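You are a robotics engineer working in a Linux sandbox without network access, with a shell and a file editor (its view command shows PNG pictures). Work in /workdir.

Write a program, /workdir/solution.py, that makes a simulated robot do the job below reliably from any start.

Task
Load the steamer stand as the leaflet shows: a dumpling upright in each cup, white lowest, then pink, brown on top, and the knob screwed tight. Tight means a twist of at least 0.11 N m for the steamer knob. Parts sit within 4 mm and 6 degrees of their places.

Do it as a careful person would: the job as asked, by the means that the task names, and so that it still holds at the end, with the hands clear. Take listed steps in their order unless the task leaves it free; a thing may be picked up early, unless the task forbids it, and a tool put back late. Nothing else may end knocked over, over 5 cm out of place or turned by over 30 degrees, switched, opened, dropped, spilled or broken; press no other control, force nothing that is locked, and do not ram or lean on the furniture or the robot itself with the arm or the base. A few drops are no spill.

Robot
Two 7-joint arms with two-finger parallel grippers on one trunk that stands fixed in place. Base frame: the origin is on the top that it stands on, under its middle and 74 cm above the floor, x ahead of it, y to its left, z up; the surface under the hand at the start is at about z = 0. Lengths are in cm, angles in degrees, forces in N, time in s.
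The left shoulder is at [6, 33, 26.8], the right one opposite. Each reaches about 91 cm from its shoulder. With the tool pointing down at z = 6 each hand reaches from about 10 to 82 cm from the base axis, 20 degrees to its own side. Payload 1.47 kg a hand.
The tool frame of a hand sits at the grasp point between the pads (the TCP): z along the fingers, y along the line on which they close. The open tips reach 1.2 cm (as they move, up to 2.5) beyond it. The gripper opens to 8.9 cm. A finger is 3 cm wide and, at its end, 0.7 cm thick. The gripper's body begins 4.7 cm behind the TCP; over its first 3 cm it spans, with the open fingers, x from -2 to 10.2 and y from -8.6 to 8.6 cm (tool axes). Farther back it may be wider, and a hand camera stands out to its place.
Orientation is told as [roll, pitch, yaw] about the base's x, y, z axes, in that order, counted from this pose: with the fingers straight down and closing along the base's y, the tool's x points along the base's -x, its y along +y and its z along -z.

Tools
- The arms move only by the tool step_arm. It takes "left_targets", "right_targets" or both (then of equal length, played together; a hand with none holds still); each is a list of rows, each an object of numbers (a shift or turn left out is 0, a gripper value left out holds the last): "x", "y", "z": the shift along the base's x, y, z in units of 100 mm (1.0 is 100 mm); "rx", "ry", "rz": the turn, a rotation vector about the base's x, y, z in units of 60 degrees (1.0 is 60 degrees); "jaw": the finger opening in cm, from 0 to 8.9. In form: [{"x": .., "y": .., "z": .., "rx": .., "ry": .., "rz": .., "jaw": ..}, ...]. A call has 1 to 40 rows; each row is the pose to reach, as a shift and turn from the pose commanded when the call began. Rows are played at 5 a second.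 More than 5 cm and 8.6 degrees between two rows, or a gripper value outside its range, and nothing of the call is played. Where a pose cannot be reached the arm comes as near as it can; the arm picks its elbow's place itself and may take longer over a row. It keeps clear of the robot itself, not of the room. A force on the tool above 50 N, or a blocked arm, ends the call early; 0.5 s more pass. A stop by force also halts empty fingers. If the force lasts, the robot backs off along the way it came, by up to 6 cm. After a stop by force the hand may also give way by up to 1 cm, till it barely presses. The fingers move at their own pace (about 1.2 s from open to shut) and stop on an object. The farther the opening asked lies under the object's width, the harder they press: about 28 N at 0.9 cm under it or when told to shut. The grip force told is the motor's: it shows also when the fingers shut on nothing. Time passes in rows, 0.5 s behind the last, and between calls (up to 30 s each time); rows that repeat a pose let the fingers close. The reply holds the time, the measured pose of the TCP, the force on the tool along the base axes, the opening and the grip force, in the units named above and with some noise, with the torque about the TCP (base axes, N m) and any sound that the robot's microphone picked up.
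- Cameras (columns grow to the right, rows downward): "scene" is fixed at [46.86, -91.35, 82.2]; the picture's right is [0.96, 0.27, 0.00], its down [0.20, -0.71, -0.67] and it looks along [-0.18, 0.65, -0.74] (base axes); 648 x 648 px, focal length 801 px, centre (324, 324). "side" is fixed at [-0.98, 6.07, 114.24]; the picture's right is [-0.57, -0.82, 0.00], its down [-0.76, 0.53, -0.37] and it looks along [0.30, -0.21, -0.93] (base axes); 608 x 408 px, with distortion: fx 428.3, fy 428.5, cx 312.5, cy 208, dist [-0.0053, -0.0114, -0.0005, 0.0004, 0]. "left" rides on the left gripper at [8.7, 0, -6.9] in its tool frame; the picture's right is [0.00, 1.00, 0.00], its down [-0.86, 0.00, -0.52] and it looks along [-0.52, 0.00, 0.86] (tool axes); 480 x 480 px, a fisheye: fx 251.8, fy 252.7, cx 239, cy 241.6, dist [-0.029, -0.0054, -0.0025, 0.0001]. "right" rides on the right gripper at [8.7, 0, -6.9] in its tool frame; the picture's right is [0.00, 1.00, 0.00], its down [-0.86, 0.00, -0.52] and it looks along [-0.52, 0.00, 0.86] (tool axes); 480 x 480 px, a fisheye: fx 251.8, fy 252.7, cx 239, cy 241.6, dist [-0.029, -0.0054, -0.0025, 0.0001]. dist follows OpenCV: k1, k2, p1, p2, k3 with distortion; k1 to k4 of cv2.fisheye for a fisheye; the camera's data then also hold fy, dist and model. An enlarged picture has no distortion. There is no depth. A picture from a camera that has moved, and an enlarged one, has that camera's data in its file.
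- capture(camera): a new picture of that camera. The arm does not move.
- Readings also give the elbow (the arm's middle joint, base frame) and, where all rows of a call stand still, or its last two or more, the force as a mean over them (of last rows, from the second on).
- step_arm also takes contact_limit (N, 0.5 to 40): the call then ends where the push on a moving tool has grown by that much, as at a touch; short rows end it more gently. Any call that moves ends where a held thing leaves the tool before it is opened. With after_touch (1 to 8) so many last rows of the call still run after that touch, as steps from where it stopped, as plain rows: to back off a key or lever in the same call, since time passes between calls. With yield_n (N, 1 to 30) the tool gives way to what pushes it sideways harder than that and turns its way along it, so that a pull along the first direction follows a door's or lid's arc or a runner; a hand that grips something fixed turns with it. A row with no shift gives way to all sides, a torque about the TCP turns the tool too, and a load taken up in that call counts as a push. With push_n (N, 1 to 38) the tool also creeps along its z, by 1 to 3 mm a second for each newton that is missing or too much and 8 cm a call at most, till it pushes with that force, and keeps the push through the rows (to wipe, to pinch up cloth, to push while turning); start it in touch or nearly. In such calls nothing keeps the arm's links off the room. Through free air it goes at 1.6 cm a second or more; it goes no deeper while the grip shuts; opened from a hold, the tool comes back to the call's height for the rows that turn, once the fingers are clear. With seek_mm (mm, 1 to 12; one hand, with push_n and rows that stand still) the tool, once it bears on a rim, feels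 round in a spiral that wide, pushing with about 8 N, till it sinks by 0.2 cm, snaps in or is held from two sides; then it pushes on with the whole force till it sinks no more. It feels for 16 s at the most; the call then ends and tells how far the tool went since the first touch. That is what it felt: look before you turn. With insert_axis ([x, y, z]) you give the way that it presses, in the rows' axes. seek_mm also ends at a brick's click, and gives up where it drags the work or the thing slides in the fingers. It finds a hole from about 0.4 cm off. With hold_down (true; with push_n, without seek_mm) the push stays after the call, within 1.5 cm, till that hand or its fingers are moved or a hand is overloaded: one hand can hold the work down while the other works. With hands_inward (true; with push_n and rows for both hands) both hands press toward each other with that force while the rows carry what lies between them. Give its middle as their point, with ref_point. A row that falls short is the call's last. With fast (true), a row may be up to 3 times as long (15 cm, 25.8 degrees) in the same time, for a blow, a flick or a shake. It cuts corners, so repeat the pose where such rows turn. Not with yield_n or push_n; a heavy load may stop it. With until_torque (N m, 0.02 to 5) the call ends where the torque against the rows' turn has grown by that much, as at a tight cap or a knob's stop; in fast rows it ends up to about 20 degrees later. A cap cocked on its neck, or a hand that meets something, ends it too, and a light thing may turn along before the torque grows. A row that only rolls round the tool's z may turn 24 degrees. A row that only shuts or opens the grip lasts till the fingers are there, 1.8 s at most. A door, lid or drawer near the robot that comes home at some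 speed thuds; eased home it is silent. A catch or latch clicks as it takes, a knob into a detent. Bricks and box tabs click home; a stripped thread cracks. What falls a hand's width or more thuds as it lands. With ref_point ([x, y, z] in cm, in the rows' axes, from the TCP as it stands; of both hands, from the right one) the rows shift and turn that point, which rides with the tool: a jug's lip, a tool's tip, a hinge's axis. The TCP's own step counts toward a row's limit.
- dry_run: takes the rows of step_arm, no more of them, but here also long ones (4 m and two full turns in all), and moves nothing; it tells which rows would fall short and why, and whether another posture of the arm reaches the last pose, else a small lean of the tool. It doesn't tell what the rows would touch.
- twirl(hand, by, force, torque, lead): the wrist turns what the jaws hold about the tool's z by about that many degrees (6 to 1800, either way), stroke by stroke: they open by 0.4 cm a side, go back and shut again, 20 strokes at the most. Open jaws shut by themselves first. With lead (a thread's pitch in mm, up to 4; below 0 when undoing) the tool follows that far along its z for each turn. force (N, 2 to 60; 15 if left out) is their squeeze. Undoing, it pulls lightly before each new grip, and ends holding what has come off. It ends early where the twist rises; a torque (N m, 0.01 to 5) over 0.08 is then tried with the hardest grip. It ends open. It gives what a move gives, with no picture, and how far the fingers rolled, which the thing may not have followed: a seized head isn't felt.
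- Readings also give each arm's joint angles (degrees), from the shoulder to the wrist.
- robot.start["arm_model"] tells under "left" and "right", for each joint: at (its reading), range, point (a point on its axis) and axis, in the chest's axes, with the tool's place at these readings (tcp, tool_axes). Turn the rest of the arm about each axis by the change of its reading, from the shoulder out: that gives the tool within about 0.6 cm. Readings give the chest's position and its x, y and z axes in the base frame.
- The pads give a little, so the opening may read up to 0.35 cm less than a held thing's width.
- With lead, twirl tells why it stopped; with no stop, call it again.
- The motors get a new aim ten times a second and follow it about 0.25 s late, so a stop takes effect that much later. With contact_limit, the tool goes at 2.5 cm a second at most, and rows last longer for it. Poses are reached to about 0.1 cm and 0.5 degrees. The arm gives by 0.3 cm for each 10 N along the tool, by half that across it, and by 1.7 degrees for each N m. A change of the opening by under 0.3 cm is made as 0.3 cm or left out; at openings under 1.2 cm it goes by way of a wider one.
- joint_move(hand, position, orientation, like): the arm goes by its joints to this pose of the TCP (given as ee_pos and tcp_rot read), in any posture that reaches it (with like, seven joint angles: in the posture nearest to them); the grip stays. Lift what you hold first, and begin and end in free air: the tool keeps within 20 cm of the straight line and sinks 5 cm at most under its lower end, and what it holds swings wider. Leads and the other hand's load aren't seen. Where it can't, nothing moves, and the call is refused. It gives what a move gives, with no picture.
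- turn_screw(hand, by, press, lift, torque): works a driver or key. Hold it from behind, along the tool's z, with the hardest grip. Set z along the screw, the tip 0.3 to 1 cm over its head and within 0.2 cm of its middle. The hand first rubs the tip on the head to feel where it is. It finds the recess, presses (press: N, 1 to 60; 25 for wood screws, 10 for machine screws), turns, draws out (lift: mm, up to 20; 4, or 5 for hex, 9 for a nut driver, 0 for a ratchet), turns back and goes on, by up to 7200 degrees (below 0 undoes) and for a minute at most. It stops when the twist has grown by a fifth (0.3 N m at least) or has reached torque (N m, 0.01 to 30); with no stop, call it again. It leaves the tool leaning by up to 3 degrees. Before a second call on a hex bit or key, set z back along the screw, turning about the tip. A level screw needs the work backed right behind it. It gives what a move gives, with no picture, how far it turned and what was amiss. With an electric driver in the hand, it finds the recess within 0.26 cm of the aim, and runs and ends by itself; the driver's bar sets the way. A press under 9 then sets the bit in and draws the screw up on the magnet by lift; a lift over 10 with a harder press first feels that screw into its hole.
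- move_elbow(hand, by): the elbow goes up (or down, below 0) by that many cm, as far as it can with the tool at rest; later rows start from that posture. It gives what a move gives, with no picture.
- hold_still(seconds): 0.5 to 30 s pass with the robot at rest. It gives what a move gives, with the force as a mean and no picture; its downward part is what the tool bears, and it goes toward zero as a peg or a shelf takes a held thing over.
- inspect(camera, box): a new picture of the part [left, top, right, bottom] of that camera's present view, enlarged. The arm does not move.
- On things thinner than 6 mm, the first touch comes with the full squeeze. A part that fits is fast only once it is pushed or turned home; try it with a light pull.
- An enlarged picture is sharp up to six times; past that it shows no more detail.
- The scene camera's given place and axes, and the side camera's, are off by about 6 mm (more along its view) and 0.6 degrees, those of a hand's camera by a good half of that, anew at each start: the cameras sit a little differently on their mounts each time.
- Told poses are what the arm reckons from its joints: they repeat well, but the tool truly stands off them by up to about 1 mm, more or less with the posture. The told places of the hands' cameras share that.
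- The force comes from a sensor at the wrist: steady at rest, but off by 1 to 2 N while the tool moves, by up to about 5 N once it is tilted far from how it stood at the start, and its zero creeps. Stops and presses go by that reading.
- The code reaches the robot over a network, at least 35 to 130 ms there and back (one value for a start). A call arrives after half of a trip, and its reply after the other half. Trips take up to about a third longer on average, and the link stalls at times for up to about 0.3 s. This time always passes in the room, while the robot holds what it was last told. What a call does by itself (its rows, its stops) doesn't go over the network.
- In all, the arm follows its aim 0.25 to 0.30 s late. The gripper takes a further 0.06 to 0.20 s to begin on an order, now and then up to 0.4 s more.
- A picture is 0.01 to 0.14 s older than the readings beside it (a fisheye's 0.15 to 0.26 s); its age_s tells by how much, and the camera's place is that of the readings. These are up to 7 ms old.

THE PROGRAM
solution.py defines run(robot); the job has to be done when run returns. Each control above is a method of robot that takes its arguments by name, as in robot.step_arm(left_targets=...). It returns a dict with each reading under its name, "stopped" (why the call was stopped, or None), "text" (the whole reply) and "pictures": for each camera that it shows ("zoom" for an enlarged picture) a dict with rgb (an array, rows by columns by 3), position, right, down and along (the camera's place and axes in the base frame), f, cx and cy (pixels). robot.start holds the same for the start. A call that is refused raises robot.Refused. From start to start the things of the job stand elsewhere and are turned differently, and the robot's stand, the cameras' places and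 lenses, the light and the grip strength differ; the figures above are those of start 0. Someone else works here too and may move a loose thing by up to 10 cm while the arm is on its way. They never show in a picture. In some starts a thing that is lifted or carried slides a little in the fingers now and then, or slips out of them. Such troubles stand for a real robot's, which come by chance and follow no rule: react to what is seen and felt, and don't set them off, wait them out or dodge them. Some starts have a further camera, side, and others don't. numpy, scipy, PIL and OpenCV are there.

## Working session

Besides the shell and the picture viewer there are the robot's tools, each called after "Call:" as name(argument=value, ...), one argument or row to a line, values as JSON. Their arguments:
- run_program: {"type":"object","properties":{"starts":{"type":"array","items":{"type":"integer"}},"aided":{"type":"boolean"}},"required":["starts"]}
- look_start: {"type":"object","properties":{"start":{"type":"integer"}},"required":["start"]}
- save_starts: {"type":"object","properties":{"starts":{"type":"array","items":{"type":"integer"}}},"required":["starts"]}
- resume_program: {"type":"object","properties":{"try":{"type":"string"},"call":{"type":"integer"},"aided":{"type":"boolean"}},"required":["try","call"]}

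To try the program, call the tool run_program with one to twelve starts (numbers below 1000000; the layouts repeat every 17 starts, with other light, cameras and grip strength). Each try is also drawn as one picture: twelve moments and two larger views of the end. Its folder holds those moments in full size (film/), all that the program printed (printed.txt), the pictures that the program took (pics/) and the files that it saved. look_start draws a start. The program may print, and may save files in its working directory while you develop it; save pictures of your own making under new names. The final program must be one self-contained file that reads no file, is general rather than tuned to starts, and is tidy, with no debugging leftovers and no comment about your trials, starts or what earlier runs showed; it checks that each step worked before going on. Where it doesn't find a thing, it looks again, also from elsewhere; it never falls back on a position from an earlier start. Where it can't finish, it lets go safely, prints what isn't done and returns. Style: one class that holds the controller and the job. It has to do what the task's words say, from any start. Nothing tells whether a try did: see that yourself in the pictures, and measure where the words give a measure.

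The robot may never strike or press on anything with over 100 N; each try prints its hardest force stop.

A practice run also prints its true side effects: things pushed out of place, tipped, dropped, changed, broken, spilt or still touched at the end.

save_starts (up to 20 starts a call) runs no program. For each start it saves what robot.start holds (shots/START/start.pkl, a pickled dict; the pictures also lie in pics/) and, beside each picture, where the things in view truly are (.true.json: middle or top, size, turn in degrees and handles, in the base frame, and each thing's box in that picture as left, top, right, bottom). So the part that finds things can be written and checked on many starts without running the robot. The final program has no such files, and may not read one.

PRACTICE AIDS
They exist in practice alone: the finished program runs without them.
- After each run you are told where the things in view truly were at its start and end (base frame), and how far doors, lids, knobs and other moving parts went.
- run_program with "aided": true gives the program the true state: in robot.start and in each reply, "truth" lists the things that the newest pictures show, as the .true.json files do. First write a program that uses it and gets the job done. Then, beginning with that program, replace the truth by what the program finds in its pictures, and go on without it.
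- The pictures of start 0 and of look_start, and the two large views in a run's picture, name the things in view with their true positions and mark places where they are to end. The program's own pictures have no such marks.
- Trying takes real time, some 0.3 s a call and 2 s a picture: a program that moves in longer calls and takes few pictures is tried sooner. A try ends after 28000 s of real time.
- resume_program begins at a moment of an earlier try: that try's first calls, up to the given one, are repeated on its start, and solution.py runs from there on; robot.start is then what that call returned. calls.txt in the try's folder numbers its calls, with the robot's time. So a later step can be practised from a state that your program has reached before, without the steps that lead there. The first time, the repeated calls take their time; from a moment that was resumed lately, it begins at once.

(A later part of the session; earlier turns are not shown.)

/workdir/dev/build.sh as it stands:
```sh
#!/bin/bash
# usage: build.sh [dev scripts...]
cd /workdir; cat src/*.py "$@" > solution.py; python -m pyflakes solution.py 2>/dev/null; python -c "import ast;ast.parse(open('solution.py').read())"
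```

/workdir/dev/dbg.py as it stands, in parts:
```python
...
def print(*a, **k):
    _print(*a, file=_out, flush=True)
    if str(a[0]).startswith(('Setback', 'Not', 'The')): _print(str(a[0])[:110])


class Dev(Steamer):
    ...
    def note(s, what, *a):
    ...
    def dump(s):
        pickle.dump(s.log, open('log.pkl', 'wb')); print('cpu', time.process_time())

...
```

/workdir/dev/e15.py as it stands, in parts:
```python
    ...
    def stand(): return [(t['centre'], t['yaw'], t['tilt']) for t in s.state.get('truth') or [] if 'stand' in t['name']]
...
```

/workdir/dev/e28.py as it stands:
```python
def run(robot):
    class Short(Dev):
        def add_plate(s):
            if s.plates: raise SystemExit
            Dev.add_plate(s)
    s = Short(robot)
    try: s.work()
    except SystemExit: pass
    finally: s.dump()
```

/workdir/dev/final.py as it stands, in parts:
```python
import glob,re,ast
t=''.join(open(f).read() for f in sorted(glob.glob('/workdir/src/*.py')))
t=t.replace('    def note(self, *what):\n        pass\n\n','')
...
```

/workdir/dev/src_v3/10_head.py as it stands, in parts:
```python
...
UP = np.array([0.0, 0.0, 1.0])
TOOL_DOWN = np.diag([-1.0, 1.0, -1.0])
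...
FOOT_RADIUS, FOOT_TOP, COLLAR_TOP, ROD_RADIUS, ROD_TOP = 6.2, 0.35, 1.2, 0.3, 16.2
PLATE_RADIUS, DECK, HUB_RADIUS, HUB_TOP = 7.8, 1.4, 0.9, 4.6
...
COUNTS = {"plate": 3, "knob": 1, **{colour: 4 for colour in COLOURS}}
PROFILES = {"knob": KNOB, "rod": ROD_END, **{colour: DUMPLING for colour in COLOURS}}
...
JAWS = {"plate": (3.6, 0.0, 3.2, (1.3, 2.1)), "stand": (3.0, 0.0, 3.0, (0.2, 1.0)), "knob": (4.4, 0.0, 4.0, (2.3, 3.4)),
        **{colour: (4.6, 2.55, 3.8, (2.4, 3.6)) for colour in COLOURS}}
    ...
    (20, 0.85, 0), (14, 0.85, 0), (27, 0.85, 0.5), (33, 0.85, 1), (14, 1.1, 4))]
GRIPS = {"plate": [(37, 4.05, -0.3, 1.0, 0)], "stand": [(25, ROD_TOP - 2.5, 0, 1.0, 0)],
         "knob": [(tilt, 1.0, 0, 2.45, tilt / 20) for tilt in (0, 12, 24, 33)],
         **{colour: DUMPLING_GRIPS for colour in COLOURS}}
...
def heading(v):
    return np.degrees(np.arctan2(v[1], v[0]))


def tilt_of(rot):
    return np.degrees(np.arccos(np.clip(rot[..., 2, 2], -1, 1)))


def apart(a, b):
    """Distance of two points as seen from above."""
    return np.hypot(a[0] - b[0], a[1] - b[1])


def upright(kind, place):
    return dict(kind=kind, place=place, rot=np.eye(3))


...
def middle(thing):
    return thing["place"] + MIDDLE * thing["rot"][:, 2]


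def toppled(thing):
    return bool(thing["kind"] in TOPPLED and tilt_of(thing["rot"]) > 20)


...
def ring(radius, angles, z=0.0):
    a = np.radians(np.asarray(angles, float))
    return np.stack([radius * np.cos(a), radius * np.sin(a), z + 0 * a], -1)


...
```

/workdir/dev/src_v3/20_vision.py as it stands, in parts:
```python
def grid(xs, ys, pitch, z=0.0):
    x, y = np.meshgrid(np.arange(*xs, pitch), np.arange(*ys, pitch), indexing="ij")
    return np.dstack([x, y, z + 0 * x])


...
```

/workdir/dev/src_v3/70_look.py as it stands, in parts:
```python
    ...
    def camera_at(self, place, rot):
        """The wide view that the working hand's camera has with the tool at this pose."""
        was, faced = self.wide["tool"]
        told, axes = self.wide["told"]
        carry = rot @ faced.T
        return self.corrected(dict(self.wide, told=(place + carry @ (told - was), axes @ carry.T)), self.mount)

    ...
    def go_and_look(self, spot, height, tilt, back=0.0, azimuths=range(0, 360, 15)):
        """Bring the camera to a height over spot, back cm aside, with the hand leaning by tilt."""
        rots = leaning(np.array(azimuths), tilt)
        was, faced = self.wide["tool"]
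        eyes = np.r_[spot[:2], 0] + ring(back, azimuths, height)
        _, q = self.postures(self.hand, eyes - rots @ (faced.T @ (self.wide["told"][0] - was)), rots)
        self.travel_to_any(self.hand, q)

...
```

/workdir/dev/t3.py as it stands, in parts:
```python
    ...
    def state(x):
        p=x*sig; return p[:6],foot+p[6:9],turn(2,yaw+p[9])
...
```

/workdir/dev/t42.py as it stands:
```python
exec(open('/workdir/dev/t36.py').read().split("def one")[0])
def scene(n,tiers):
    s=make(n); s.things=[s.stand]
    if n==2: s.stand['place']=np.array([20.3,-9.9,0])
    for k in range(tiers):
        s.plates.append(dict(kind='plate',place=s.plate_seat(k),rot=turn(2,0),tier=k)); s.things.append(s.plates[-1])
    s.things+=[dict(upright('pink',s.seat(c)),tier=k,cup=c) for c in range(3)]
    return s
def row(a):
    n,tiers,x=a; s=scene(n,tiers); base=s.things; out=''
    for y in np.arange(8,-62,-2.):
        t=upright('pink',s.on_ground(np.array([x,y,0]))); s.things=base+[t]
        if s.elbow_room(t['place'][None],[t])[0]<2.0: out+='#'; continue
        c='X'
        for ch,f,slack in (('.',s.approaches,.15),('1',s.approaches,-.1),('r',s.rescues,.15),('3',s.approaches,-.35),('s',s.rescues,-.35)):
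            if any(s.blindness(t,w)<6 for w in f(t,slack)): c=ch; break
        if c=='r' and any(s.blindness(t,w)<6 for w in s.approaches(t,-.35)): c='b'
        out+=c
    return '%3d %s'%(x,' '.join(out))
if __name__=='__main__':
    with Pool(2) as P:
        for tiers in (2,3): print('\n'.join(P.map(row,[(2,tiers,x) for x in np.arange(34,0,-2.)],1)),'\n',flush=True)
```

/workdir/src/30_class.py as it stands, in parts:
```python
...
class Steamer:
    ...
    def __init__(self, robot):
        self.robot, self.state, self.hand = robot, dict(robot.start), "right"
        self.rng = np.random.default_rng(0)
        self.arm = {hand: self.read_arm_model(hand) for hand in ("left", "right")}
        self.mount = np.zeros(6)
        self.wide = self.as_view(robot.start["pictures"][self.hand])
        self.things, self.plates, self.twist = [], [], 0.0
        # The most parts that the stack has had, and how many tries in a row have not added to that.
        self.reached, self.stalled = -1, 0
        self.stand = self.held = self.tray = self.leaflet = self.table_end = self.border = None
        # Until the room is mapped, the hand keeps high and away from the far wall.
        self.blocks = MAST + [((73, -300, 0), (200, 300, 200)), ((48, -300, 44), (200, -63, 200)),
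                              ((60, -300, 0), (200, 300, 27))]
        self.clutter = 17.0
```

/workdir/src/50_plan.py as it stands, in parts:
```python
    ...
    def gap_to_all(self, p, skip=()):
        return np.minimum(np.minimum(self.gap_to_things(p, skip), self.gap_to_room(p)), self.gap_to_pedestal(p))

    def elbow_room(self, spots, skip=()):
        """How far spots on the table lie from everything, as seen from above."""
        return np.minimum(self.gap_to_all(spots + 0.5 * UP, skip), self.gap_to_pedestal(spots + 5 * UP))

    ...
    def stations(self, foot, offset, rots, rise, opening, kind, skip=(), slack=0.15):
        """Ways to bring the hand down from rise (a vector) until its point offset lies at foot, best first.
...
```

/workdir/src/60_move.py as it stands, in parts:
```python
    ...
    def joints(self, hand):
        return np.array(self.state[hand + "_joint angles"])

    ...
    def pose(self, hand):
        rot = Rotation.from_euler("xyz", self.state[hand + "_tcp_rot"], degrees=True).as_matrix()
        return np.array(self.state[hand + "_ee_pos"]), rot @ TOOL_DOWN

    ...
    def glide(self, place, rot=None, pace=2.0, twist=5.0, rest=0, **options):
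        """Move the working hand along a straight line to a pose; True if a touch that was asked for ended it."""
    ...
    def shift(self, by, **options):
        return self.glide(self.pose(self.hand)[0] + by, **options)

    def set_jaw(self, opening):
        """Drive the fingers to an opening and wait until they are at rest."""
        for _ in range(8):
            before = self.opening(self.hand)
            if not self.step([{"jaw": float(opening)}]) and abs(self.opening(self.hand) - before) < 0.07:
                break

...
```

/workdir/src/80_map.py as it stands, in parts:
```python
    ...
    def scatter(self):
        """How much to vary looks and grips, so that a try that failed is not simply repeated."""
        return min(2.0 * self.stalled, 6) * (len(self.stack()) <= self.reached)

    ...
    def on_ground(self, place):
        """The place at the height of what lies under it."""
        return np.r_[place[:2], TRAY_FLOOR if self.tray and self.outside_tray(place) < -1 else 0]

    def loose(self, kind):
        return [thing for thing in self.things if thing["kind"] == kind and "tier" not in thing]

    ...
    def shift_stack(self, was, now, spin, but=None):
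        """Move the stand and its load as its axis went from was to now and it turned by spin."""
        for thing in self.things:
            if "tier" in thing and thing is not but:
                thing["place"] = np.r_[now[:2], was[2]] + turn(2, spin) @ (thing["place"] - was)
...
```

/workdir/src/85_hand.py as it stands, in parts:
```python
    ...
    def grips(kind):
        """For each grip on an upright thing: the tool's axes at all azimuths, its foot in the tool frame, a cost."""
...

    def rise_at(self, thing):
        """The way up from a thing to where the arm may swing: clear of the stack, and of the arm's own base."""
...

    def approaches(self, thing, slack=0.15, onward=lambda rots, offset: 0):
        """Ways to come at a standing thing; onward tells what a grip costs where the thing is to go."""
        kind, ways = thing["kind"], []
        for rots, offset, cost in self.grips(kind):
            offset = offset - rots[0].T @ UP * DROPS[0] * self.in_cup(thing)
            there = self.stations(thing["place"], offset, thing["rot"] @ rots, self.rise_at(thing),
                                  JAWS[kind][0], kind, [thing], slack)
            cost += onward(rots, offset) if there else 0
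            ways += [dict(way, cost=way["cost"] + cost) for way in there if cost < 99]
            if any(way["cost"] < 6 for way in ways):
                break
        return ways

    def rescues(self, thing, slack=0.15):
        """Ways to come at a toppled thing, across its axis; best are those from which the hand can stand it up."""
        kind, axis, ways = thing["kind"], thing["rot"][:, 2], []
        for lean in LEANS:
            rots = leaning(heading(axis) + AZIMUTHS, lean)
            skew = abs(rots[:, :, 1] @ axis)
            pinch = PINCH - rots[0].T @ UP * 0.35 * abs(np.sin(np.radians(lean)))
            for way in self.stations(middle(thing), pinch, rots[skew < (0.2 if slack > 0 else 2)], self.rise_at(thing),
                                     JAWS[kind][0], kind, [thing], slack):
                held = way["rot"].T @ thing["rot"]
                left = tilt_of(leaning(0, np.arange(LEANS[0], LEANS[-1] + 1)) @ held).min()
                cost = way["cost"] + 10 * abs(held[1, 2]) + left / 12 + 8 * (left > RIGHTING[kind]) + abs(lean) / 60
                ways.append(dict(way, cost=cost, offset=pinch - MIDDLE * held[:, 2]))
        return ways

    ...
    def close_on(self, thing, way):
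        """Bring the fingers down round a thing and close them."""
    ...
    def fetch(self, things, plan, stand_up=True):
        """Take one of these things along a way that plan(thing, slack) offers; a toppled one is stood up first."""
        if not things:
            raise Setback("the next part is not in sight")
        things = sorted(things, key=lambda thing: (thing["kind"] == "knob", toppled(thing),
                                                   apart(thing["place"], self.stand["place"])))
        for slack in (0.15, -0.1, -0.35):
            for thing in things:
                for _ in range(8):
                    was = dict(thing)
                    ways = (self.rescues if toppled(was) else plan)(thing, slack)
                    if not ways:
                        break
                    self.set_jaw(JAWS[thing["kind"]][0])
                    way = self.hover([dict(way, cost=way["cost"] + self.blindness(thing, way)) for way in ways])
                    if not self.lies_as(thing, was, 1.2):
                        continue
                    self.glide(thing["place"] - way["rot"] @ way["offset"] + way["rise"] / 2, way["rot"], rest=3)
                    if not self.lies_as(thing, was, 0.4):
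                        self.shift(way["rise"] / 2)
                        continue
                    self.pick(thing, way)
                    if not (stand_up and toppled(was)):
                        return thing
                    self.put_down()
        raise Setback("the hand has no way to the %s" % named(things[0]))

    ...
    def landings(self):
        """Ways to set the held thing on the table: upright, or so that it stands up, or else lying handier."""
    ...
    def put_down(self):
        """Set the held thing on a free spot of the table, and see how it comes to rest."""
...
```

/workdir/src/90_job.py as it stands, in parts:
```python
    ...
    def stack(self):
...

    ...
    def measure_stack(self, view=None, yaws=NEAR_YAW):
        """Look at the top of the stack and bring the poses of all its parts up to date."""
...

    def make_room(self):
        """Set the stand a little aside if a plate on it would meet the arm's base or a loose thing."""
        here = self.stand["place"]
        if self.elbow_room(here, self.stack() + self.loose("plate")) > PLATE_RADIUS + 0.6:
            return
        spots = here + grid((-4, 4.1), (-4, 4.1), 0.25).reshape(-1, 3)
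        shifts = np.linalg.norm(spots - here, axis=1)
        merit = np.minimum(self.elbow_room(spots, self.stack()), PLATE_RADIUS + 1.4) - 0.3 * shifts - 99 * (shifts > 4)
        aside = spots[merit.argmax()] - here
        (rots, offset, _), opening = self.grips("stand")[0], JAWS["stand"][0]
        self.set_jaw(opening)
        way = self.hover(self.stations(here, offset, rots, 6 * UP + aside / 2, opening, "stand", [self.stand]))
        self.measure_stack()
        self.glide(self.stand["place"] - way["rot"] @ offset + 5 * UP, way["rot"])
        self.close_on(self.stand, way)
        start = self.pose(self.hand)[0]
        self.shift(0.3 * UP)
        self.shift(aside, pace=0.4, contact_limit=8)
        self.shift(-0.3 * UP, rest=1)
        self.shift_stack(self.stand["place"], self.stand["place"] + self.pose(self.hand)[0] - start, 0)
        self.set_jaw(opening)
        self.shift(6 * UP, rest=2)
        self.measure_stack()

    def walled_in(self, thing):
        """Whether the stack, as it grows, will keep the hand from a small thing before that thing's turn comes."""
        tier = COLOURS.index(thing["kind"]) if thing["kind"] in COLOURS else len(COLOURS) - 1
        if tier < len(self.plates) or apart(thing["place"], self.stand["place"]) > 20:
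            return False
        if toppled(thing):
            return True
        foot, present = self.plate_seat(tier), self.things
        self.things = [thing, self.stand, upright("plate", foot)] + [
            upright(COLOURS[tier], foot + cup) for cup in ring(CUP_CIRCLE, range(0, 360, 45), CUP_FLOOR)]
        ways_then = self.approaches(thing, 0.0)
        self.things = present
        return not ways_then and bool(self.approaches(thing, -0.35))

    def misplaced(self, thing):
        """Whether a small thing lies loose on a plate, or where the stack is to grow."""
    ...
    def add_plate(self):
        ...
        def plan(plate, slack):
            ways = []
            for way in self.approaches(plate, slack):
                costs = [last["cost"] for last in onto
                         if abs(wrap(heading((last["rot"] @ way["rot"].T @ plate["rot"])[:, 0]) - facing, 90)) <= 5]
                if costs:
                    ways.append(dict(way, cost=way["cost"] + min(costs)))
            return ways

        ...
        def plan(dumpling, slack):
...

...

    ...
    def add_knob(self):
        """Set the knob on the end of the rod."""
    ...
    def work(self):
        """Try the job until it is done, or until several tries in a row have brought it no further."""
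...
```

```bash
cd /workdir; cp dev/src_v3/85_hand.py src/85_hand.py; python - <<'EOF'
def sub(p,a,b):
    p='/workdir/src/'+p; s=open(p).read(); assert s.count(a)==1,(p,a,s.count(a)); open(p,'w').write(s.replace(a,b))
sub('30_class.py','''        self.things, self.plates''','''        self.eye = (self.wide["place"] - self.pose(self.hand)[0]) @ self.pose(self.hand)[1]
        self.things, self.plates''')
sub('70_look.py','''        was, faced = self.wide["tool"]
        eyes = np.r_''','''        eyes = np.r_''')
sub('70_look.py','''eyes - rots @ (faced.T @ (self.wide["told"][0] - was)), rots)''','''eyes - rots @ self.eye, rots)''')
sub('85_hand.py','''    def approaches(self''','''    def ways_to(self, thing, point, offset, rots, slack):
        """Ways to bring the open hand to a point of a thing; a small thing has to stay in the camera's sight."""
        kind, rise = thing["kind"], self.rise_at(thing)
        if kind in PROFILES:
            eyes = (point + rots @ (self.eye - offset))[:, None] + np.outer([0.5, 1], rise)
            sight = np.linspace(eyes, middle(thing), 14)[:-3]
            rots = rots[self.gap_to_all(sight, [thing, self.stand]).min((0, 2)) > 0.3]
        return self.stations(point, offset, rots, rise, JAWS[kind][0], kind, [thing], slack)

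    def approaches(self''')
sub('85_hand.py','''            there = self.stations(thing["place"], offset, thing["rot"] @ rots, self.rise_at(thing),
                                  JAWS[kind][0], kind, [thing], slack)
''','''            there = self.ways_to(thing, thing["place"], offset, thing["rot"] @ rots, slack)
''')
sub('85_hand.py','''        kind, ways = thing["kind"], []
        for rots, offset, cost in self.grips(kind):''','''        ways = []
        for rots, offset, cost in self.grips(thing["kind"]):''')
sub('85_hand.py','''            for way in self.stations(middle(thing), pinch, rots[skew < (0.2 if slack > 0 else 2)], self.rise_at(thing),
                                     JAWS[kind][0], kind, [thing], slack):
''','''            for way in self.ways_to(thing, middle(thing), pinch, rots[skew < (0.2 if slack > 0 else 2)], slack):
''')
sub('85_hand.py','''"""Ways to come at a toppled thing, across its axis; best are those from which the hand can stand it up."""''','''"""Ways to pinch a small thing across its axis at any lean; best are those from which it can be stood up."""''')
sub('85_hand.py','''        """Take one of these things along a way that plan(thing, slack) offers; a toppled one is stood up first."""
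''','''        """Take one of these things along a way that plan(thing, slack) offers.

        A small thing that is toppled, or too hemmed in for its usual grip, is first stood up on the free table.
        """
''')
sub('85_hand.py','''                    ways = (self.rescues if toppled(was) else plan)(thing, slack)
''','''                    awkward = toppled(thing) or (slack < 0 and thing["kind"] in PROFILES
                                                 and not self.approaches(thing, slack))
                    ways = (self.rescues if awkward else plan)(thing, slack)
''')
sub('85_hand.py','if not (stand_up and toppled(was)):','if not (stand_up and awkward):')
EOF
cat > dev/t43.py <<'EOF'
exec(open('/workdir/dev/t42.py').read().split("def row")[0])
def row(a):
    n,tiers,x,y=a; s=scene(n,tiers)
    t=upright('pink',s.on_ground(np.array([x,y,0.]))); s.things=s.things+[t]; s.V=True; print('--',a)
    try: s.fetch([t],s.approaches)
    except Setback as e: print(e)
for a in ((2,2,12.6,-18.1),(2,2,20,-20),(2,3,14,-18),(2,3,12,-14),(2,3,12,-2),(2,2,10,-6),(2,3,12,-56)): row(a)
EOF
python dev/t43.py; sed -i 's/:22\]/:5]/' dev/t36.py; timeout 500 python dev/t36.py 0 1
```

```text
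-- (2, 2, 12.6, -18.1)
      pick [ 12. -18.  10.] tilt 33 cost 6.7 [149. -58. -46. 172. -53.  95. -15.] moves 4 0.0s
-- (2, 2, 20, -20)
      pick [ 21. -21.  10.] tilt 54 cost 3.8 [  43.  -56.  -81.  175.  -12.   59. -111.] moves 4 0.0s
      put  [ 39. -23.  10.] tilt 54 cost 0.3 [ -30.   24.   29.  121.   21.   83. -150.] moves 5 0.0s
      carried off pink [ 20. -20.   7.] [ 38. -22.   0.]
      pick [ 38. -22.  10.] tilt 20 cost 0.1 [ 17.   1.   2. 136.  -0.  63.  -0.] moves 6 0.1s
-- (2, 3, 14, -18)
      pick [ 12. -18.  10.] tilt 62 cost 7.3 [-151.  -70.  -83.  172.  -67.  132. -166.] moves 7 0.3s
      no route [-151.  -69.  -82.  172.  -67.  131. -167.] [ 71.  32. -28. 114. -21.  89. 150.] 50
      put  [ 38. -19.  10.] tilt 62 cost 0.7 [ 71.  32. -28. 114. -21.  89. 150.] moves 17 3.3s
      carried off pink [ 14. -18.   7.] [ 38. -20.   0.]
      pick [ 38. -20.  10.] tilt 20 cost 0.1 [ 26.   2.  -5. 135.   1.  63.   1.] moves 6 0.1s
-- (2, 3, 12, -14)
      pick [ 10. -14.  10.] tilt 62 cost 5.6 [-109.   45.  -96.  174.   -4.   56.  127.] moves 10 0.7s
      put  [ 38. -19.  10.] tilt 62 cost 0.7 [ 71.  32. -28. 114. -21.  89. 150.] moves 11 1.5s
      carried off pink [ 12. -14.   7.] [ 38. -20.   0.]
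      pick [ 38. -20.  10.] tilt 20 cost 0.1 [ 26.   2.  -5. 135.   1.  63.   1.] moves 6 0.1s
-- (2, 3, 12, -2)
      pick [13. -1. 10.] tilt 54 cost 3.6 [  30.   39.   48.  108.   -9.   97. -153.] moves 5 0.1s
      put  [26. 11. 10.] tilt 54 cost 0.3 [  35.   35.   13.  102.   37.   81. -140.] moves 3 0.0s
      carried off pink [12. -2.  7.] [24. 11.  0.]
      pick [24. 11. 10.] tilt 20 cost 0.2 [ 72.  19.   3. 114. -20.  61. -43.] moves 6 0.0s
-- (2, 2, 10, -6)
      pick [11. -6. 10.] tilt 15 cost 4.7 [  56.  -26.   17.  163.   30.   49. -121.] moves 4 0.0s
      put  [26. 10. 11.] tilt 15 cost 0.1 [  54.   19.    8.  113.    6.   62. -151.] moves 3 0.1s
      carried off pink [10. -6.  7.] [26. 10.  0.]
      pick [26. 10. 10.] tilt 20 cost 0.1 [ 68.  22.   1. 107.  -8.  69. -17.] moves 4 0.0s
-- (2, 3, 12, -56)
      pick [ 13. -55.  10.] tilt 44 cost 3.0 [-15. -30. -22. 171. -58.  69. 145.] moves 5 0.1s
      put  [ 38. -21.  10.] tilt 44 cost 0.3 [ 62.  10. -21. 133. -30.  72. 149.] moves 2 0.0s
      carried off pink [ 12. -56.   7.] [ 38. -22.   0.]
      pick [ 38. -22.  10.] tilt 20 cost 0.1 [ 17.   1.   2. 136.  -0.  63.  -0.] moves 5 0.0s
errors []
moves 112.70588235294117 deg 2750.8012966540873 cpu 12.978468276088236
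1210 [  0   0 693 441  75   1]
n 6 nodes 4 direct 159 length 237 tilt 39 tiltends 20 j2 -22 elbow 50 elbowends 50 x 26 z 28 path 111 dist 43
n 6 nodes 4 direct 67 length 153 tilt 45 tiltends 37 j2 -59 elbow 46 elbowends 52 x -12 z 34 path 84 dist 22
n 7 nodes 4 direct 121 length 182 tilt 38 tiltends 20 j2 -51 elbow 49 elbowends 49 x -1 z 24 path 107 dist 47
n 5 nodes 4 direct 108 length 132 tilt 36 tiltends 20 j2 -58 elbow 46 elbowends 46 x 10 z 55 path 97 dist 39
n 7 nodes 4 direct 121 length 129 tilt 39 tiltends 20 j2 -51 elbow 49 elbowends 49 x 9 z 40 path 102 dist 47
tilt>75 0 j2<-50 409 x<0 3
```

```bash
cd /workdir; cat > dev/e29.py <<'EOF'


class Job(Dev):
    forced = None; staged = False
    def walled_in(s, thing): return False
    def free_spots(s, radius): return [s.forced] if s.forced is not None else Dev.free_spots(s, radius)
    def load(s):
        if not s.staged:
            s.staged = True; toward = heading(s.arm['right']['points'][0] - s.stand['place'])
            for colour, side, r in (('pink', -11, 11.2), ('pink', 32, 10.4), ('brown', 10, 10.5), ('brown', -35, 10.4), ('brown', -100, 11.5)):
                spot = s.stand['place'] + ring(r, toward + side)
                if s.elbow_room(spot[None])[0] < 2.3: print('no room', spot); continue
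                s.fetch([t for t in s.loose(colour) if apart(t['place'], s.stand['place']) > 13], s.approaches)
                s.forced = spot
                try: s.landings()
                except Setback: s.forced = None; print('no landing', spot)
                s.put_down(); s.forced = None
            print('STAGED')
        Dev.load(s)
    def hover(s, ways):
        w = Dev.hover(s, ways)
        if w['cost'] > 6: print('       HOVER cost %.1f' % w['cost'], w['q'], 'tilt %.0f' % tilt_of(w['rot'] @ TOOL_DOWN))
        return w
    def call(s, name, **a):
        t, q = s.state['t'], s.joints('right'); r = Dev.call(s, name, **a)
        if name == 'joint_move' and a['hand'] == 'right': s.legs.append((q, a['like'], s.joints('right'), r['t'] - t, time.process_time() - s.cpu))
        s.cpu = time.process_time()
        return r
    legs = []; cpu = 0
def run(robot):
    s = Job(robot)
    try: s.work()
    finally: s.dump(); pickle.dump(s.legs, open('legs.pkl', 'wb'))
EOF
dev/build.sh dev/dbg.py dev/e29.py
```

```text
(no output)
```

Call:
run_program(
  starts=[87,83,72],
  aided=true,
)

```text
start 87: the program ran to its end; ended at 892 s after 666 calls; force stops 0; side effects: none; picture: runs/060_start87/film.png
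truly, at the start (base frame, cm): steamer stand middle [19.5, -10.3, 8.1], turned -56.0 degrees; steamer plate middle [20.3, 11.7, 2.3], turned 172.0 degrees; white dumpling middle [47.3, -15.8, 1.6], turned -60.0 degrees; white dumpling middle [27.6, -37.1, 2.0], turned 50.0 degrees; white dumpling middle [38.1, -26.5, 1.6], turned -162.0 degrees; white dumpling middle [43.5, -48.1, 2.0], turned 128.0 degrees; steamer plate middle [46.2, 16.7, 2.3], turned -81.0 degrees; pink dumpling middle [46.0, -25.5, 1.6], turned -49.0 degrees; pink dumpling middle [33.1, -50.4, 2.0], turned 63.0 degrees; pink dumpling middle [15.5, -24.6, 1.6], turned -152.0 degrees; pink dumpling middle [34.9, -34.1, 2.0], turned 103.0 degrees; steamer plate middle [41.6, -1.7, 2.3], turned -17.0 degrees; brown dumpling middle [28.5, -24.1, 1.6], turned -161.0 degrees; brown dumpling middle [56.7, -56.2, 1.6], turned 116.0 degrees; brown dumpling middle [15.9, -50.4, 1.6], turned -128.0 degrees; brown dumpling middle [40.3, -55.0, 1.6], turned 25.0 degrees
truly, at the end (base frame, cm): steamer stand middle [19.4, -10.3, 8.1], turned -56.0 degrees; steamer plate middle [19.5, -10.3, 3.5], turned -180.0 degrees; white dumpling middle [19.4, -14.9, 3.1], turned -103.0 degrees; white dumpling middle [14.6, -10.3, 3.1], turned 163.0 degrees; white dumpling middle [19.2, -5.6, 3.1], turned -130.0 degrees; white dumpling middle [24.2, -10.3, 3.1], turned 122.0 degrees; steamer plate middle [46.2, 16.7, 2.3], turned -81.0 degrees; pink dumpling middle [24.1, -10.2, 7.7], turned -58.0 degrees; pink dumpling middle [19.3, -5.5, 7.7], turned 54.0 degrees; pink dumpling middle [12.1, -18.7, 1.6], turned -124.0 degrees; pink dumpling middle [14.7, -10.3, 7.7], turned -8.0 degrees; steamer plate middle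 [19.4, -10.3, 8.1], turned -89.0 degrees; brown dumpling middle [9.9, -14.6, 1.6], turned -4.0 degrees; brown dumpling middle [56.7, -56.2, 1.6], turned 116.0 degrees; brown dumpling middle [10.9, -2.8, 1.6], turned -118.0 degrees; brown dumpling middle [40.3, -55.0, 1.6], turned 25.0 degrees
Setback: the fingers did not get hold of the white dumpling.
Setback: the hand has no way to the pink dumpling.
Setback: the hand has no way to the pink dumpling.
Setback: the hand has no way to the pink dumpling.
Setback: the hand has no way to the pink dumpling.
Setback: the hand has no way to the pink dumpling.
Setback: the hand has no way to the pink dumpling.
Setback: the hand has no way to the pink dumpling.
Not done: the pink dumplings, plate 3, the brown dumplings, the knob.

start 83: the program ran to its end; ended at 1327 s after 1053 calls; force stops 0; side effects: none; picture: runs/060_start83/film.png
truly, at the start (base frame, cm): steamer stand middle [24.1, -12.2, 8.1], turned -45.0 degrees; steamer plate middle [27.3, 7.7, 2.3], turned -90.0 degrees; white dumpling middle [31.9, -30.3, 1.6], turned -29.0 degrees; white dumpling middle [35.6, -36.8, 1.6], turned 141.0 degrees; white dumpling middle [57.0, -64.6, 1.6], turned 147.0 degrees; white dumpling middle [25.7, -58.4, 2.0], turned 13.0 degrees; steamer plate middle [46.3, 6.0, 2.3], turned -93.0 degrees; pink dumpling middle [7.5, -45.3, 1.6], turned 137.0 degrees; pink dumpling middle [43.0, -34.8, 1.6], turned -137.0 degrees; pink dumpling middle [25.5, -30.0, 1.6], turned -29.0 degrees; pink dumpling middle [47.4, -28.7, 1.6], turned -166.0 degrees; steamer plate middle [45.5, -12.2, 2.3], turned -50.0 degrees; brown dumpling middle [37.1, -51.7, 2.0], turned -100.0 degrees; brown dumpling middle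 [27.6, -51.9, 2.0], turned 11.0 degrees; brown dumpling middle [27.9, -66.2, 1.6], turned 93.0 degrees; brown dumpling middle [41.2, -44.9, 2.0], turned -56.0 degrees
truly, at the end (base frame, cm): steamer stand middle [24.3, -12.0, 8.1], turned -49.0 degrees; steamer plate middle [24.2, -12.0, 3.5], turned -4.0 degrees; white dumpling middle [24.6, -7.3, 3.1], turned 46.0 degrees; white dumpling middle [19.6, -11.5, 3.1], turned -121.0 degrees; white dumpling middle [28.8, -12.1, 3.1], turned 129.0 degrees; white dumpling middle [24.1, -16.5, 3.1], turned -13.0 degrees; steamer plate middle [24.3, -11.9, 12.7], turned 85.0 degrees; pink dumpling middle [29.1, -11.8, 7.7], turned -115.0 degrees; pink dumpling middle [24.2, -16.4, 7.7], turned -131.0 degrees; pink dumpling middle [19.7, -11.9, 7.7], turned -72.0 degrees; steamer plate middle [24.3, -12.0, 8.1], turned -91.0 degrees; brown dumpling middle [24.6, -7.3, 12.3], turned -47.0 degrees; brown dumpling middle [28.9, -12.4, 12.3], turned 134.0 degrees; brown dumpling middle [19.6, -11.7, 12.3], turned 135.0 degrees; brown dumpling middle [24.0, -16.5, 12.3], turned -158.0 degrees; steamer knob middle [24.3, -12.0, 16.3], turned -21.0 degrees
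Setback: the right arm was stopped: stopped (right hand): the held thing left the tool; the commanded pose is 
Setback: the hand fell short of its aim.
Setback: the hand fell short of its aim.
Setback: the hand fell short of its aim.
The steamer stand is loaded, and its knob is tightened to 0.25 N m.

start 72: the program ran to its end; ended at 787 s after 575 calls; force stops 0; side effects: none; picture: runs/060_start72/film.png
truly, at the start (base frame, cm): steamer stand middle [14.7, -15.1, 8.1], turned 65.0 degrees; steamer plate middle [16.9, 4.0, 2.3], turned -7.0 degrees; white dumpling middle [16.8, -37.4, 1.6], turned 137.0 degrees; white dumpling middle [8.0, -63.5, 1.6], turned 72.0 degrees; white dumpling middle [52.5, -58.1, 1.6], turned -82.0 degrees; white dumpling middle [32.6, -27.0, 1.6], turned 12.0 degrees; steamer plate middle [52.1, 8.3, 2.3], turned -89.0 degrees; pink dumpling middle [54.0, -65.5, 1.6], turned -81.0 degrees; pink dumpling middle [23.4, -27.8, 1.6], turned -59.0 degrees; pink dumpling middle [39.5, -31.4, 1.6], turned -73.0 degrees; pink dumpling middle [28.2, -20.0, 1.6], turned 9.0 degrees; steamer plate middle [43.7, -12.2, 2.3], turned -55.0 degrees; brown dumpling middle [58.6, -54.5, 1.6], turned 94.0 degrees; brown dumpling middle [41.4, -49.6, 2.0], turned -160.0 degrees; brown dumpling middle [30.9, -65.6, 1.6], turned 34.0 degrees; brown dumpling middle [39.5, -56.8, 2.0], turned 86.0 degrees
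truly, at the end (base frame, cm): steamer stand middle [14.6, -15.2, 8.1], turned 65.0 degrees; steamer plate middle [14.6, -15.2, 3.5], turned -61.0 degrees; white dumpling middle [12.4, -11.2, 3.1], turned -146.0 degrees; white dumpling middle [17.0, -19.1, 3.1], turned 125.0 degrees; white dumpling middle [18.5, -12.9, 3.1], turned 105.0 degrees; steamer plate middle [52.1, 8.3, 2.3], turned -89.0 degrees; pink dumpling middle [10.7, -17.4, 7.7], turned -49.0 degrees; pink dumpling middle [18.7, -12.9, 7.7], turned -3.0 degrees; pink dumpling middle [12.4, -10.9, 7.7], turned -12.0 degrees; pink dumpling middle [7.9, -24.4, 1.6], turned 65.0 degrees; steamer plate middle [14.7, -15.2, 8.1], turned -61.0 degrees; brown dumpling middle [58.6, -54.5, 1.6], turned 94.0 degrees; brown dumpling middle [41.4, -49.6, 2.0], turned -160.0 degrees; brown dumpling middle [39.5, -56.8, 2.0], turned 86.0 degrees; steamer knob middle [37.1, -38.0, 1.3], turned 136.0 degrees; spice box cover middle [39.5, 36.0, 4.0], turned -90.0 degrees
Setback: the hand fell short of its aim.
Setback: the hand has no way to the pink dumpling.
Setback: the hand has no way to the pink dumpling.
Setback: the hand has no way to the pink dumpling.
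Setback: the hand has no way to the pink dumpling.
Setback: the hand has no way to the pink dumpling.
Setback: the hand has no way to the pink dumpling.
Setback: the hand has no way to the pink dumpling.
Not done: the pink dumplings, plate 3, the brown dumplings, the knob.
```

```bash
cd /workdir; for s in 83 72 87; do echo == $s; grep -E -B1 "HOVER|Setback: the (hand fell|right|fingers)|REFUSED|POSTURE|ROUTE|STAGED|no (room|landing)" runs/060_start$s/log.txt | grep -v '^--' | cut -c1-175; done | head -90; python - <<'EOF'
import pickle,numpy as np,glob
np.set_printoptions(precision=2,suppress=True,linewidth=150)
L=sum([pickle.load(open(f,'rb')) for f in glob.glob('/workdir/runs/060*/legs.pkl')],[])
ex=np.array([dt-cpu-0.8-abs(a-b).max()/50 for a,q,b,dt,cpu in L]); print(len(L),np.histogram(ex,[-9,-.3,0,.1,.2,.3,.5,.7,.9,1.1,1.3,2,99]))
EOF
```

```text
== 83
  23.3 c18 map      #0 17 counter -69.69999999999969 leaflet [ 54.8 -45.6] st(24,-12) pl(45,-12) pl(46,6) pl(27,7) br(37,-52) br(28,-52) br(41,-45) pi(43,-35) pi(47,-29) pi(25
       POSTURE [ 67.7   0.1 -39.3 128.4  -0.1  51.5 -39.5] [ 85.91   0.36 -57.6  128.35   0.39  51.46 -40.  ]
 127.2 c96 measure  #11 pink [ 22.42 -22.49   0.  ] sup 0.91 est-true [0.02 0.01 0.  ] tilt 0/0
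no room [ 18.61 -21.21   0.  ]
       SOUND heard: thud
Setback: the right arm was stopped: stopped (right hand): the held thing left the tool; the commanded pose is now the measured one.
 450.4 c355 measure  #74 plate [ 24.03 -12.21   5.76] sup 0.82 est-true [-0.07  0.09 -0.04] tilt 0/0 dyaw 0
       POSTURE [ 45.3  -0.8 -21.5 124.4  -1.3  84.8  -2.7] [ 30.46  -0.71  -6.75 124.39  -1.26  84.84  -3.04]
 601.4 c476 placed   seen 0.06 off 0.10 out 0.03 side 0.09 tilt 0 z 7.7
       HOVER cost 6.6 [  47.03  -45.37  -82.62  175.21   -2.73   63.86 -127.78] tilt 62
 611.0 c485 measure  #104 pink [ 15.17 -19.22   0.  ] sup 0.83 est-true [-0.03 -0.02  0.  ] tilt 0/0
Setback: the hand fell short of its aim.
 646.5 c515 reviewed seen 0.12 off 0.10 out -0.10 side 0.04 tilt 0 z 7.7
       HOVER cost 6.6 [ 92.41  56.91 -97.4  166.99  61.79 120.28 167.46] tilt 62
 670.5 c525 measure  #111 pink [ 15.11 -19.28   0.  ] sup 0.84 est-true [-0.09 -0.08  0.  ] tilt 0/0
Setback: the hand fell short of its aim.
 729.8 c570 measure  #118 pink [ 15.14 -19.23   0.  ] sup 0.84 est-true [-0.06 -0.03  0.  ] tilt 0/0
Setback: the hand fell short of its aim.
 761.5 c599 reviewed seen 0.11 off 0.05 out 0.01 side -0.05 tilt 0 z 7.7
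       HOVER cost 9.3 [145.76 -79.65 -56.49 171.99 -60.82 110.63 -11.64] tilt 27
 851.2 c666 measure  #144 plate [ 24.25 -11.9   10.38] sup 0.78 est-true [-0.05  0.1  -0.02] tilt 0/0 dyaw 0
       HOVER cost 8.2 [129.17 -44.36 -30.37 172.96 -50.79  76.23 -34.49] tilt 33
== 72
  20.5 c17 map      #0 17 counter -69.49999999999973 leaflet [ 55.4 -47.2] st(15,-15) pl(17,4) pl(52,8) pl(44,-12) br(40,-57) br(42,-50) pi(54,-66) br(59,-55) wh(53,-58) br(31
       POSTURE [ 15.6  -2.4  13.2 130.8   1.   51.4  -8.3] [ 30.56  -2.27  -1.8  130.93   0.38  51.11  -8.02]
       POSTURE [ 15.   -2.   13.6 130.7   0.9  51.3  15.4] [ 36.77  -2.02  -8.05 130.73  -0.09  51.14  15.99]
  84.2 c67 held     #5 pink [  7.84 -24.53   7.26] sup 0.95 est-true [-0.05 -0.03  0.03] tilt 11/9
Setback: the hand fell short of its aim.
== 87
 132.3 c98 measure  #11 pink [ 19.88 -20.72   0.  ] sup 0.89 est-true [-0.02 -0.02  0.  ] tilt 0/0
no room [ 15.83 -20.2    0.  ]
 206.6 c153 measure  #21 brown [10.88 -2.83  0.  ] sup 0.91 est-true [-0.02 -0.03  0.  ] tilt 0/0
STAGED
 342.0 c254 gripped  white w 2.52 g 0.0 F [-0.4, 0.5, -0.4] T [-0.06, -0.02, 0.03]
Setback: the fingers did not get hold of the white dumpling.
 609.1 c467 measure  #103 pink [ 35.93 -22.19   0.  ] sup 0.83 est-true [0.03 0.01 0.  ] tilt 0/0
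       POSTURE [ -0.2  -2.2  19.9 139.6   0.7  62.4  -0.9] [ 19.28  -1.83   0.6  139.37  -0.03  62.46  -0.11]
714 (array([  0, 225, 229,  76,  20,   5,   4, 125,  29,   1,   0,   0]), array([-9. , -0.3,  0. ,  0.1,  0.2,  0.3,  0.5,  0.7,  0.9,  1.1,  1.3,  2. , 99. ]))
```

```bash
cd /workdir; python - <<'EOF'
def sub(p,a,b):
    p='/workdir/src/'+p; s=open(p).read(); assert s.count(a)==1,(p,a,s.count(a)); open(p,'w').write(s.replace(a,b))
s=open('/workdir/src/90_job.py').read()
a=s.index("    def make_room"); b=s.index("    def walled_in")
s=s[:a]+'''    def make_room(self):
        """Set the stand aside if a plate on it would meet the arm's base or a loose thing."""
        if self.elbow_room(self.stand["place"], self.stack() + self.loose("plate")) < PLATE_RADIUS + 0.6:
            self.set_aside([])

    def hems_in(self, thing):
        """Whether a small thing rests close beside the stack."""
        return bool(self.plates and thing["kind"] in PROFILES
                    and 0 < apart(middle(thing), self.stand["place"]) - PLATE_RADIUS < 6.5)

    def set_aside(self, shunned):
        """Lift the stand by its rod to a roomier spot, away from the shunned things; 4 cm in all at the most."""
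        here, spots = self.stand["place"], grid((-4, 4.1), (-4, 4.1), 0.25).reshape(-1, 3)
        spots = here - self.aside + spots[np.linalg.norm(spots, axis=1) <= 4]
        merit = (np.minimum(self.elbow_room(spots, self.stack()), PLATE_RADIUS + 1.4) - 0.3 * apart(spots.T, here)
                 + 0.6 * sum(apart(spots.T, middle(thing)) for thing in shunned))
        aside, opening = spots[merit.argmax()] - here, JAWS["stand"][0]
        rots, offset, _ = self.grips("stand")[len(self.plates) == COUNTS["plate"]]
        ways = self.stations(here, offset, rots, 6 * UP + aside / 2, opening, "stand", [self.stand])
        if np.linalg.norm(aside) < 0.4 or not ways:
            return
        self.set_jaw(opening)
        way = self.hover(ways)
        self.measure_stack()
        self.glide(self.stand["place"] - way["rot"] @ offset + 5 * UP, way["rot"])
        self.close_on(self.stand, way)
        start = self.pose(self.hand)[0]
        self.shift(0.6 * UP, pace=0.15)
        self.note("lifted", self.stand, aside)
        self.shift(aside, pace=0.25, contact_limit=8)
        self.shift(-0.6 * UP, pace=0.15, rest=1)
        aside = (self.pose(self.hand)[0] - start) * [1, 1, 0]
        self.aside = self.aside + aside
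        self.shift_stack(self.stand["place"], self.stand["place"] + aside, 0)
        self.set_jaw(opening)
        self.shift(6 * UP, rest=2)
        self.measure_stack()

'''+s[b:]
open('/workdir/src/90_job.py','w').write(s)
sub('30_class.py','''        self.mount = np.zeros(6)
''','''        # How the camera is shifted and turned on its mount, and how far the stand has been set aside.
        self.mount, self.aside = np.zeros(6), np.zeros(3)
''')
sub('10_head.py','''GRIPS = {"plate": [(37, 4.05, -0.3, 1.0, 0)], "stand": [(25, ROD_TOP - 2.5, 0, 1.0, 0)],
''','''GRIPS = {"plate": [(37, 4.05, -0.3, 1.0, 0)], "stand": [(25, ROD_TOP - 2.5, 0, 1.0, 0), (0, ROD_TOP - 0.55, 0, 2.0, 0)],
''')
sub('85_hand.py','''        for slack in (0.15, -0.1, -0.35):
''','''        for slack in (0.15, -0.1, -0.35):
            if self.hems_in(things[0]) and (slack < 0 or self.scatter() > 2):
                self.set_aside(things[:1])
''')
sub('85_hand.py','''        A small thing that is toppled, or too hemmed in for its usual grip, is first stood up on the free table.
''','''        Where the stack bars the way, it is set aside. A small thing that is toppled, or has no room
        round it for its usual grip, is first stood up on the free table.
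''')
EOF
python dev/t43.py 2>&1 | cut -c1-140; python - <<'EOF'
p='/workdir/dev/e29.py'; s=open(p).read()
s=s.replace("(('pink', -11, 11.2), ('pink', 32, 10.4), ('brown', 10, 10.5), ('brown', -35, 10.4), ('brown', -100, 11.5))","{20: [('pink', -11, 11.0)], 19: [('pink', -11, 11.0)], 24: [('brown', 0, 10.5)], 15: [('brown', 45, 10.4)]}.get(round(s.stand['place'][0]), [('brown', 0, 10.4)])")
s=s.replace("        Dev.load(s)\n","        Dev.load(s)\n    def add_knob(s): raise SystemExit\n").replace("    finally:","    except SystemExit: pass\n    finally:")
open(p,'w').write(s)
EOF
dev/build.sh dev/dbg.py dev/e29.py
```

```text
-- (2, 2, 12.6, -18.1)
      pick [22. -8. 21.] tilt 25 cost 0.1 [ 53. -12.   8. 131.  -3.  85.  -9.] moves 2 0.0s
      pick [ 13. -18.  10.] tilt 20 cost 1.7 [ 76. -39.   1. 170.  -8.  67. -19.] moves 2 0.0s
-- (2, 2, 20, -20)
      pick [20. -8. 21.] tilt 25 cost 0.1 [ 54. -12.   9. 132.  -2.  85.  -8.] moves 2 0.0s
      pick [ 20. -20.  10.] tilt 20 cost 1.3 [ 31. -41.  -7. 172.  14.  60.  48.] moves 3 0.0s
-- (2, 3, 14, -18)
      pick [21. -8. 24.] tilt 0 cost 1.5 [ 58. -36.   0. 148.   0.  69.   8.] moves 2 0.0s
      pick [ 14. -18.  10.] tilt 14 cost 4.1 [113. -60. -47. 171. -42.  81.   5.] moves 3 0.0s
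-- (2, 3, 12, -14)
      pick [22. -9. 24.] tilt 0 cost 1.5 [ 57. -37.  -1. 148.  -0.  69.   7.] moves 2 0.0s
      pick [ 12. -14.  10.] tilt 20 cost 1.7 [118. -47. -29. 172. -42.  69. -40.] moves 3 0.1s
-- (2, 3, 12, -2)
      pick [ 22. -11.  24.] tilt 0 cost 1.5 [ 56. -42.  -2. 151.  -1.  71.   5.] moves 2 0.0s
      pick [12. -2. 10.] tilt 20 cost 1.6 [ 20. -14.  49. 148.  33.  58.  35.] moves 3 0.0s
-- (2, 2, 10, -6)
      pick [ 22. -10.  21.] tilt 25 cost 0.1 [ 52. -15.   6. 134.  -4.  85. -11.] moves 2 0.0s
      pick [10. -6. 10.] tilt 20 cost 4.1 [-146.   58. -128.  174.   72.   57.   97.] moves 19 1.7s
-- (2, 3, 12, -56)
      pick [ 13. -55.  10.] tilt 44 cost 3.0 [-15. -30. -22. 171. -58.  69. 145.] moves 5 0.1s
      put  [ 38. -21.  10.] tilt 44 cost 0.3 [ 62.  10. -21. 133. -30.  72. 149.] moves 2 0.0s
      carried off pink [ 12. -56.   7.] [ 38. -22.   0.]
      pick [ 38. -22.  10.] tilt 20 cost 0.1 [ 17.   1.   2. 136.  -0.  63.  -0.] moves 5 0.0s
```

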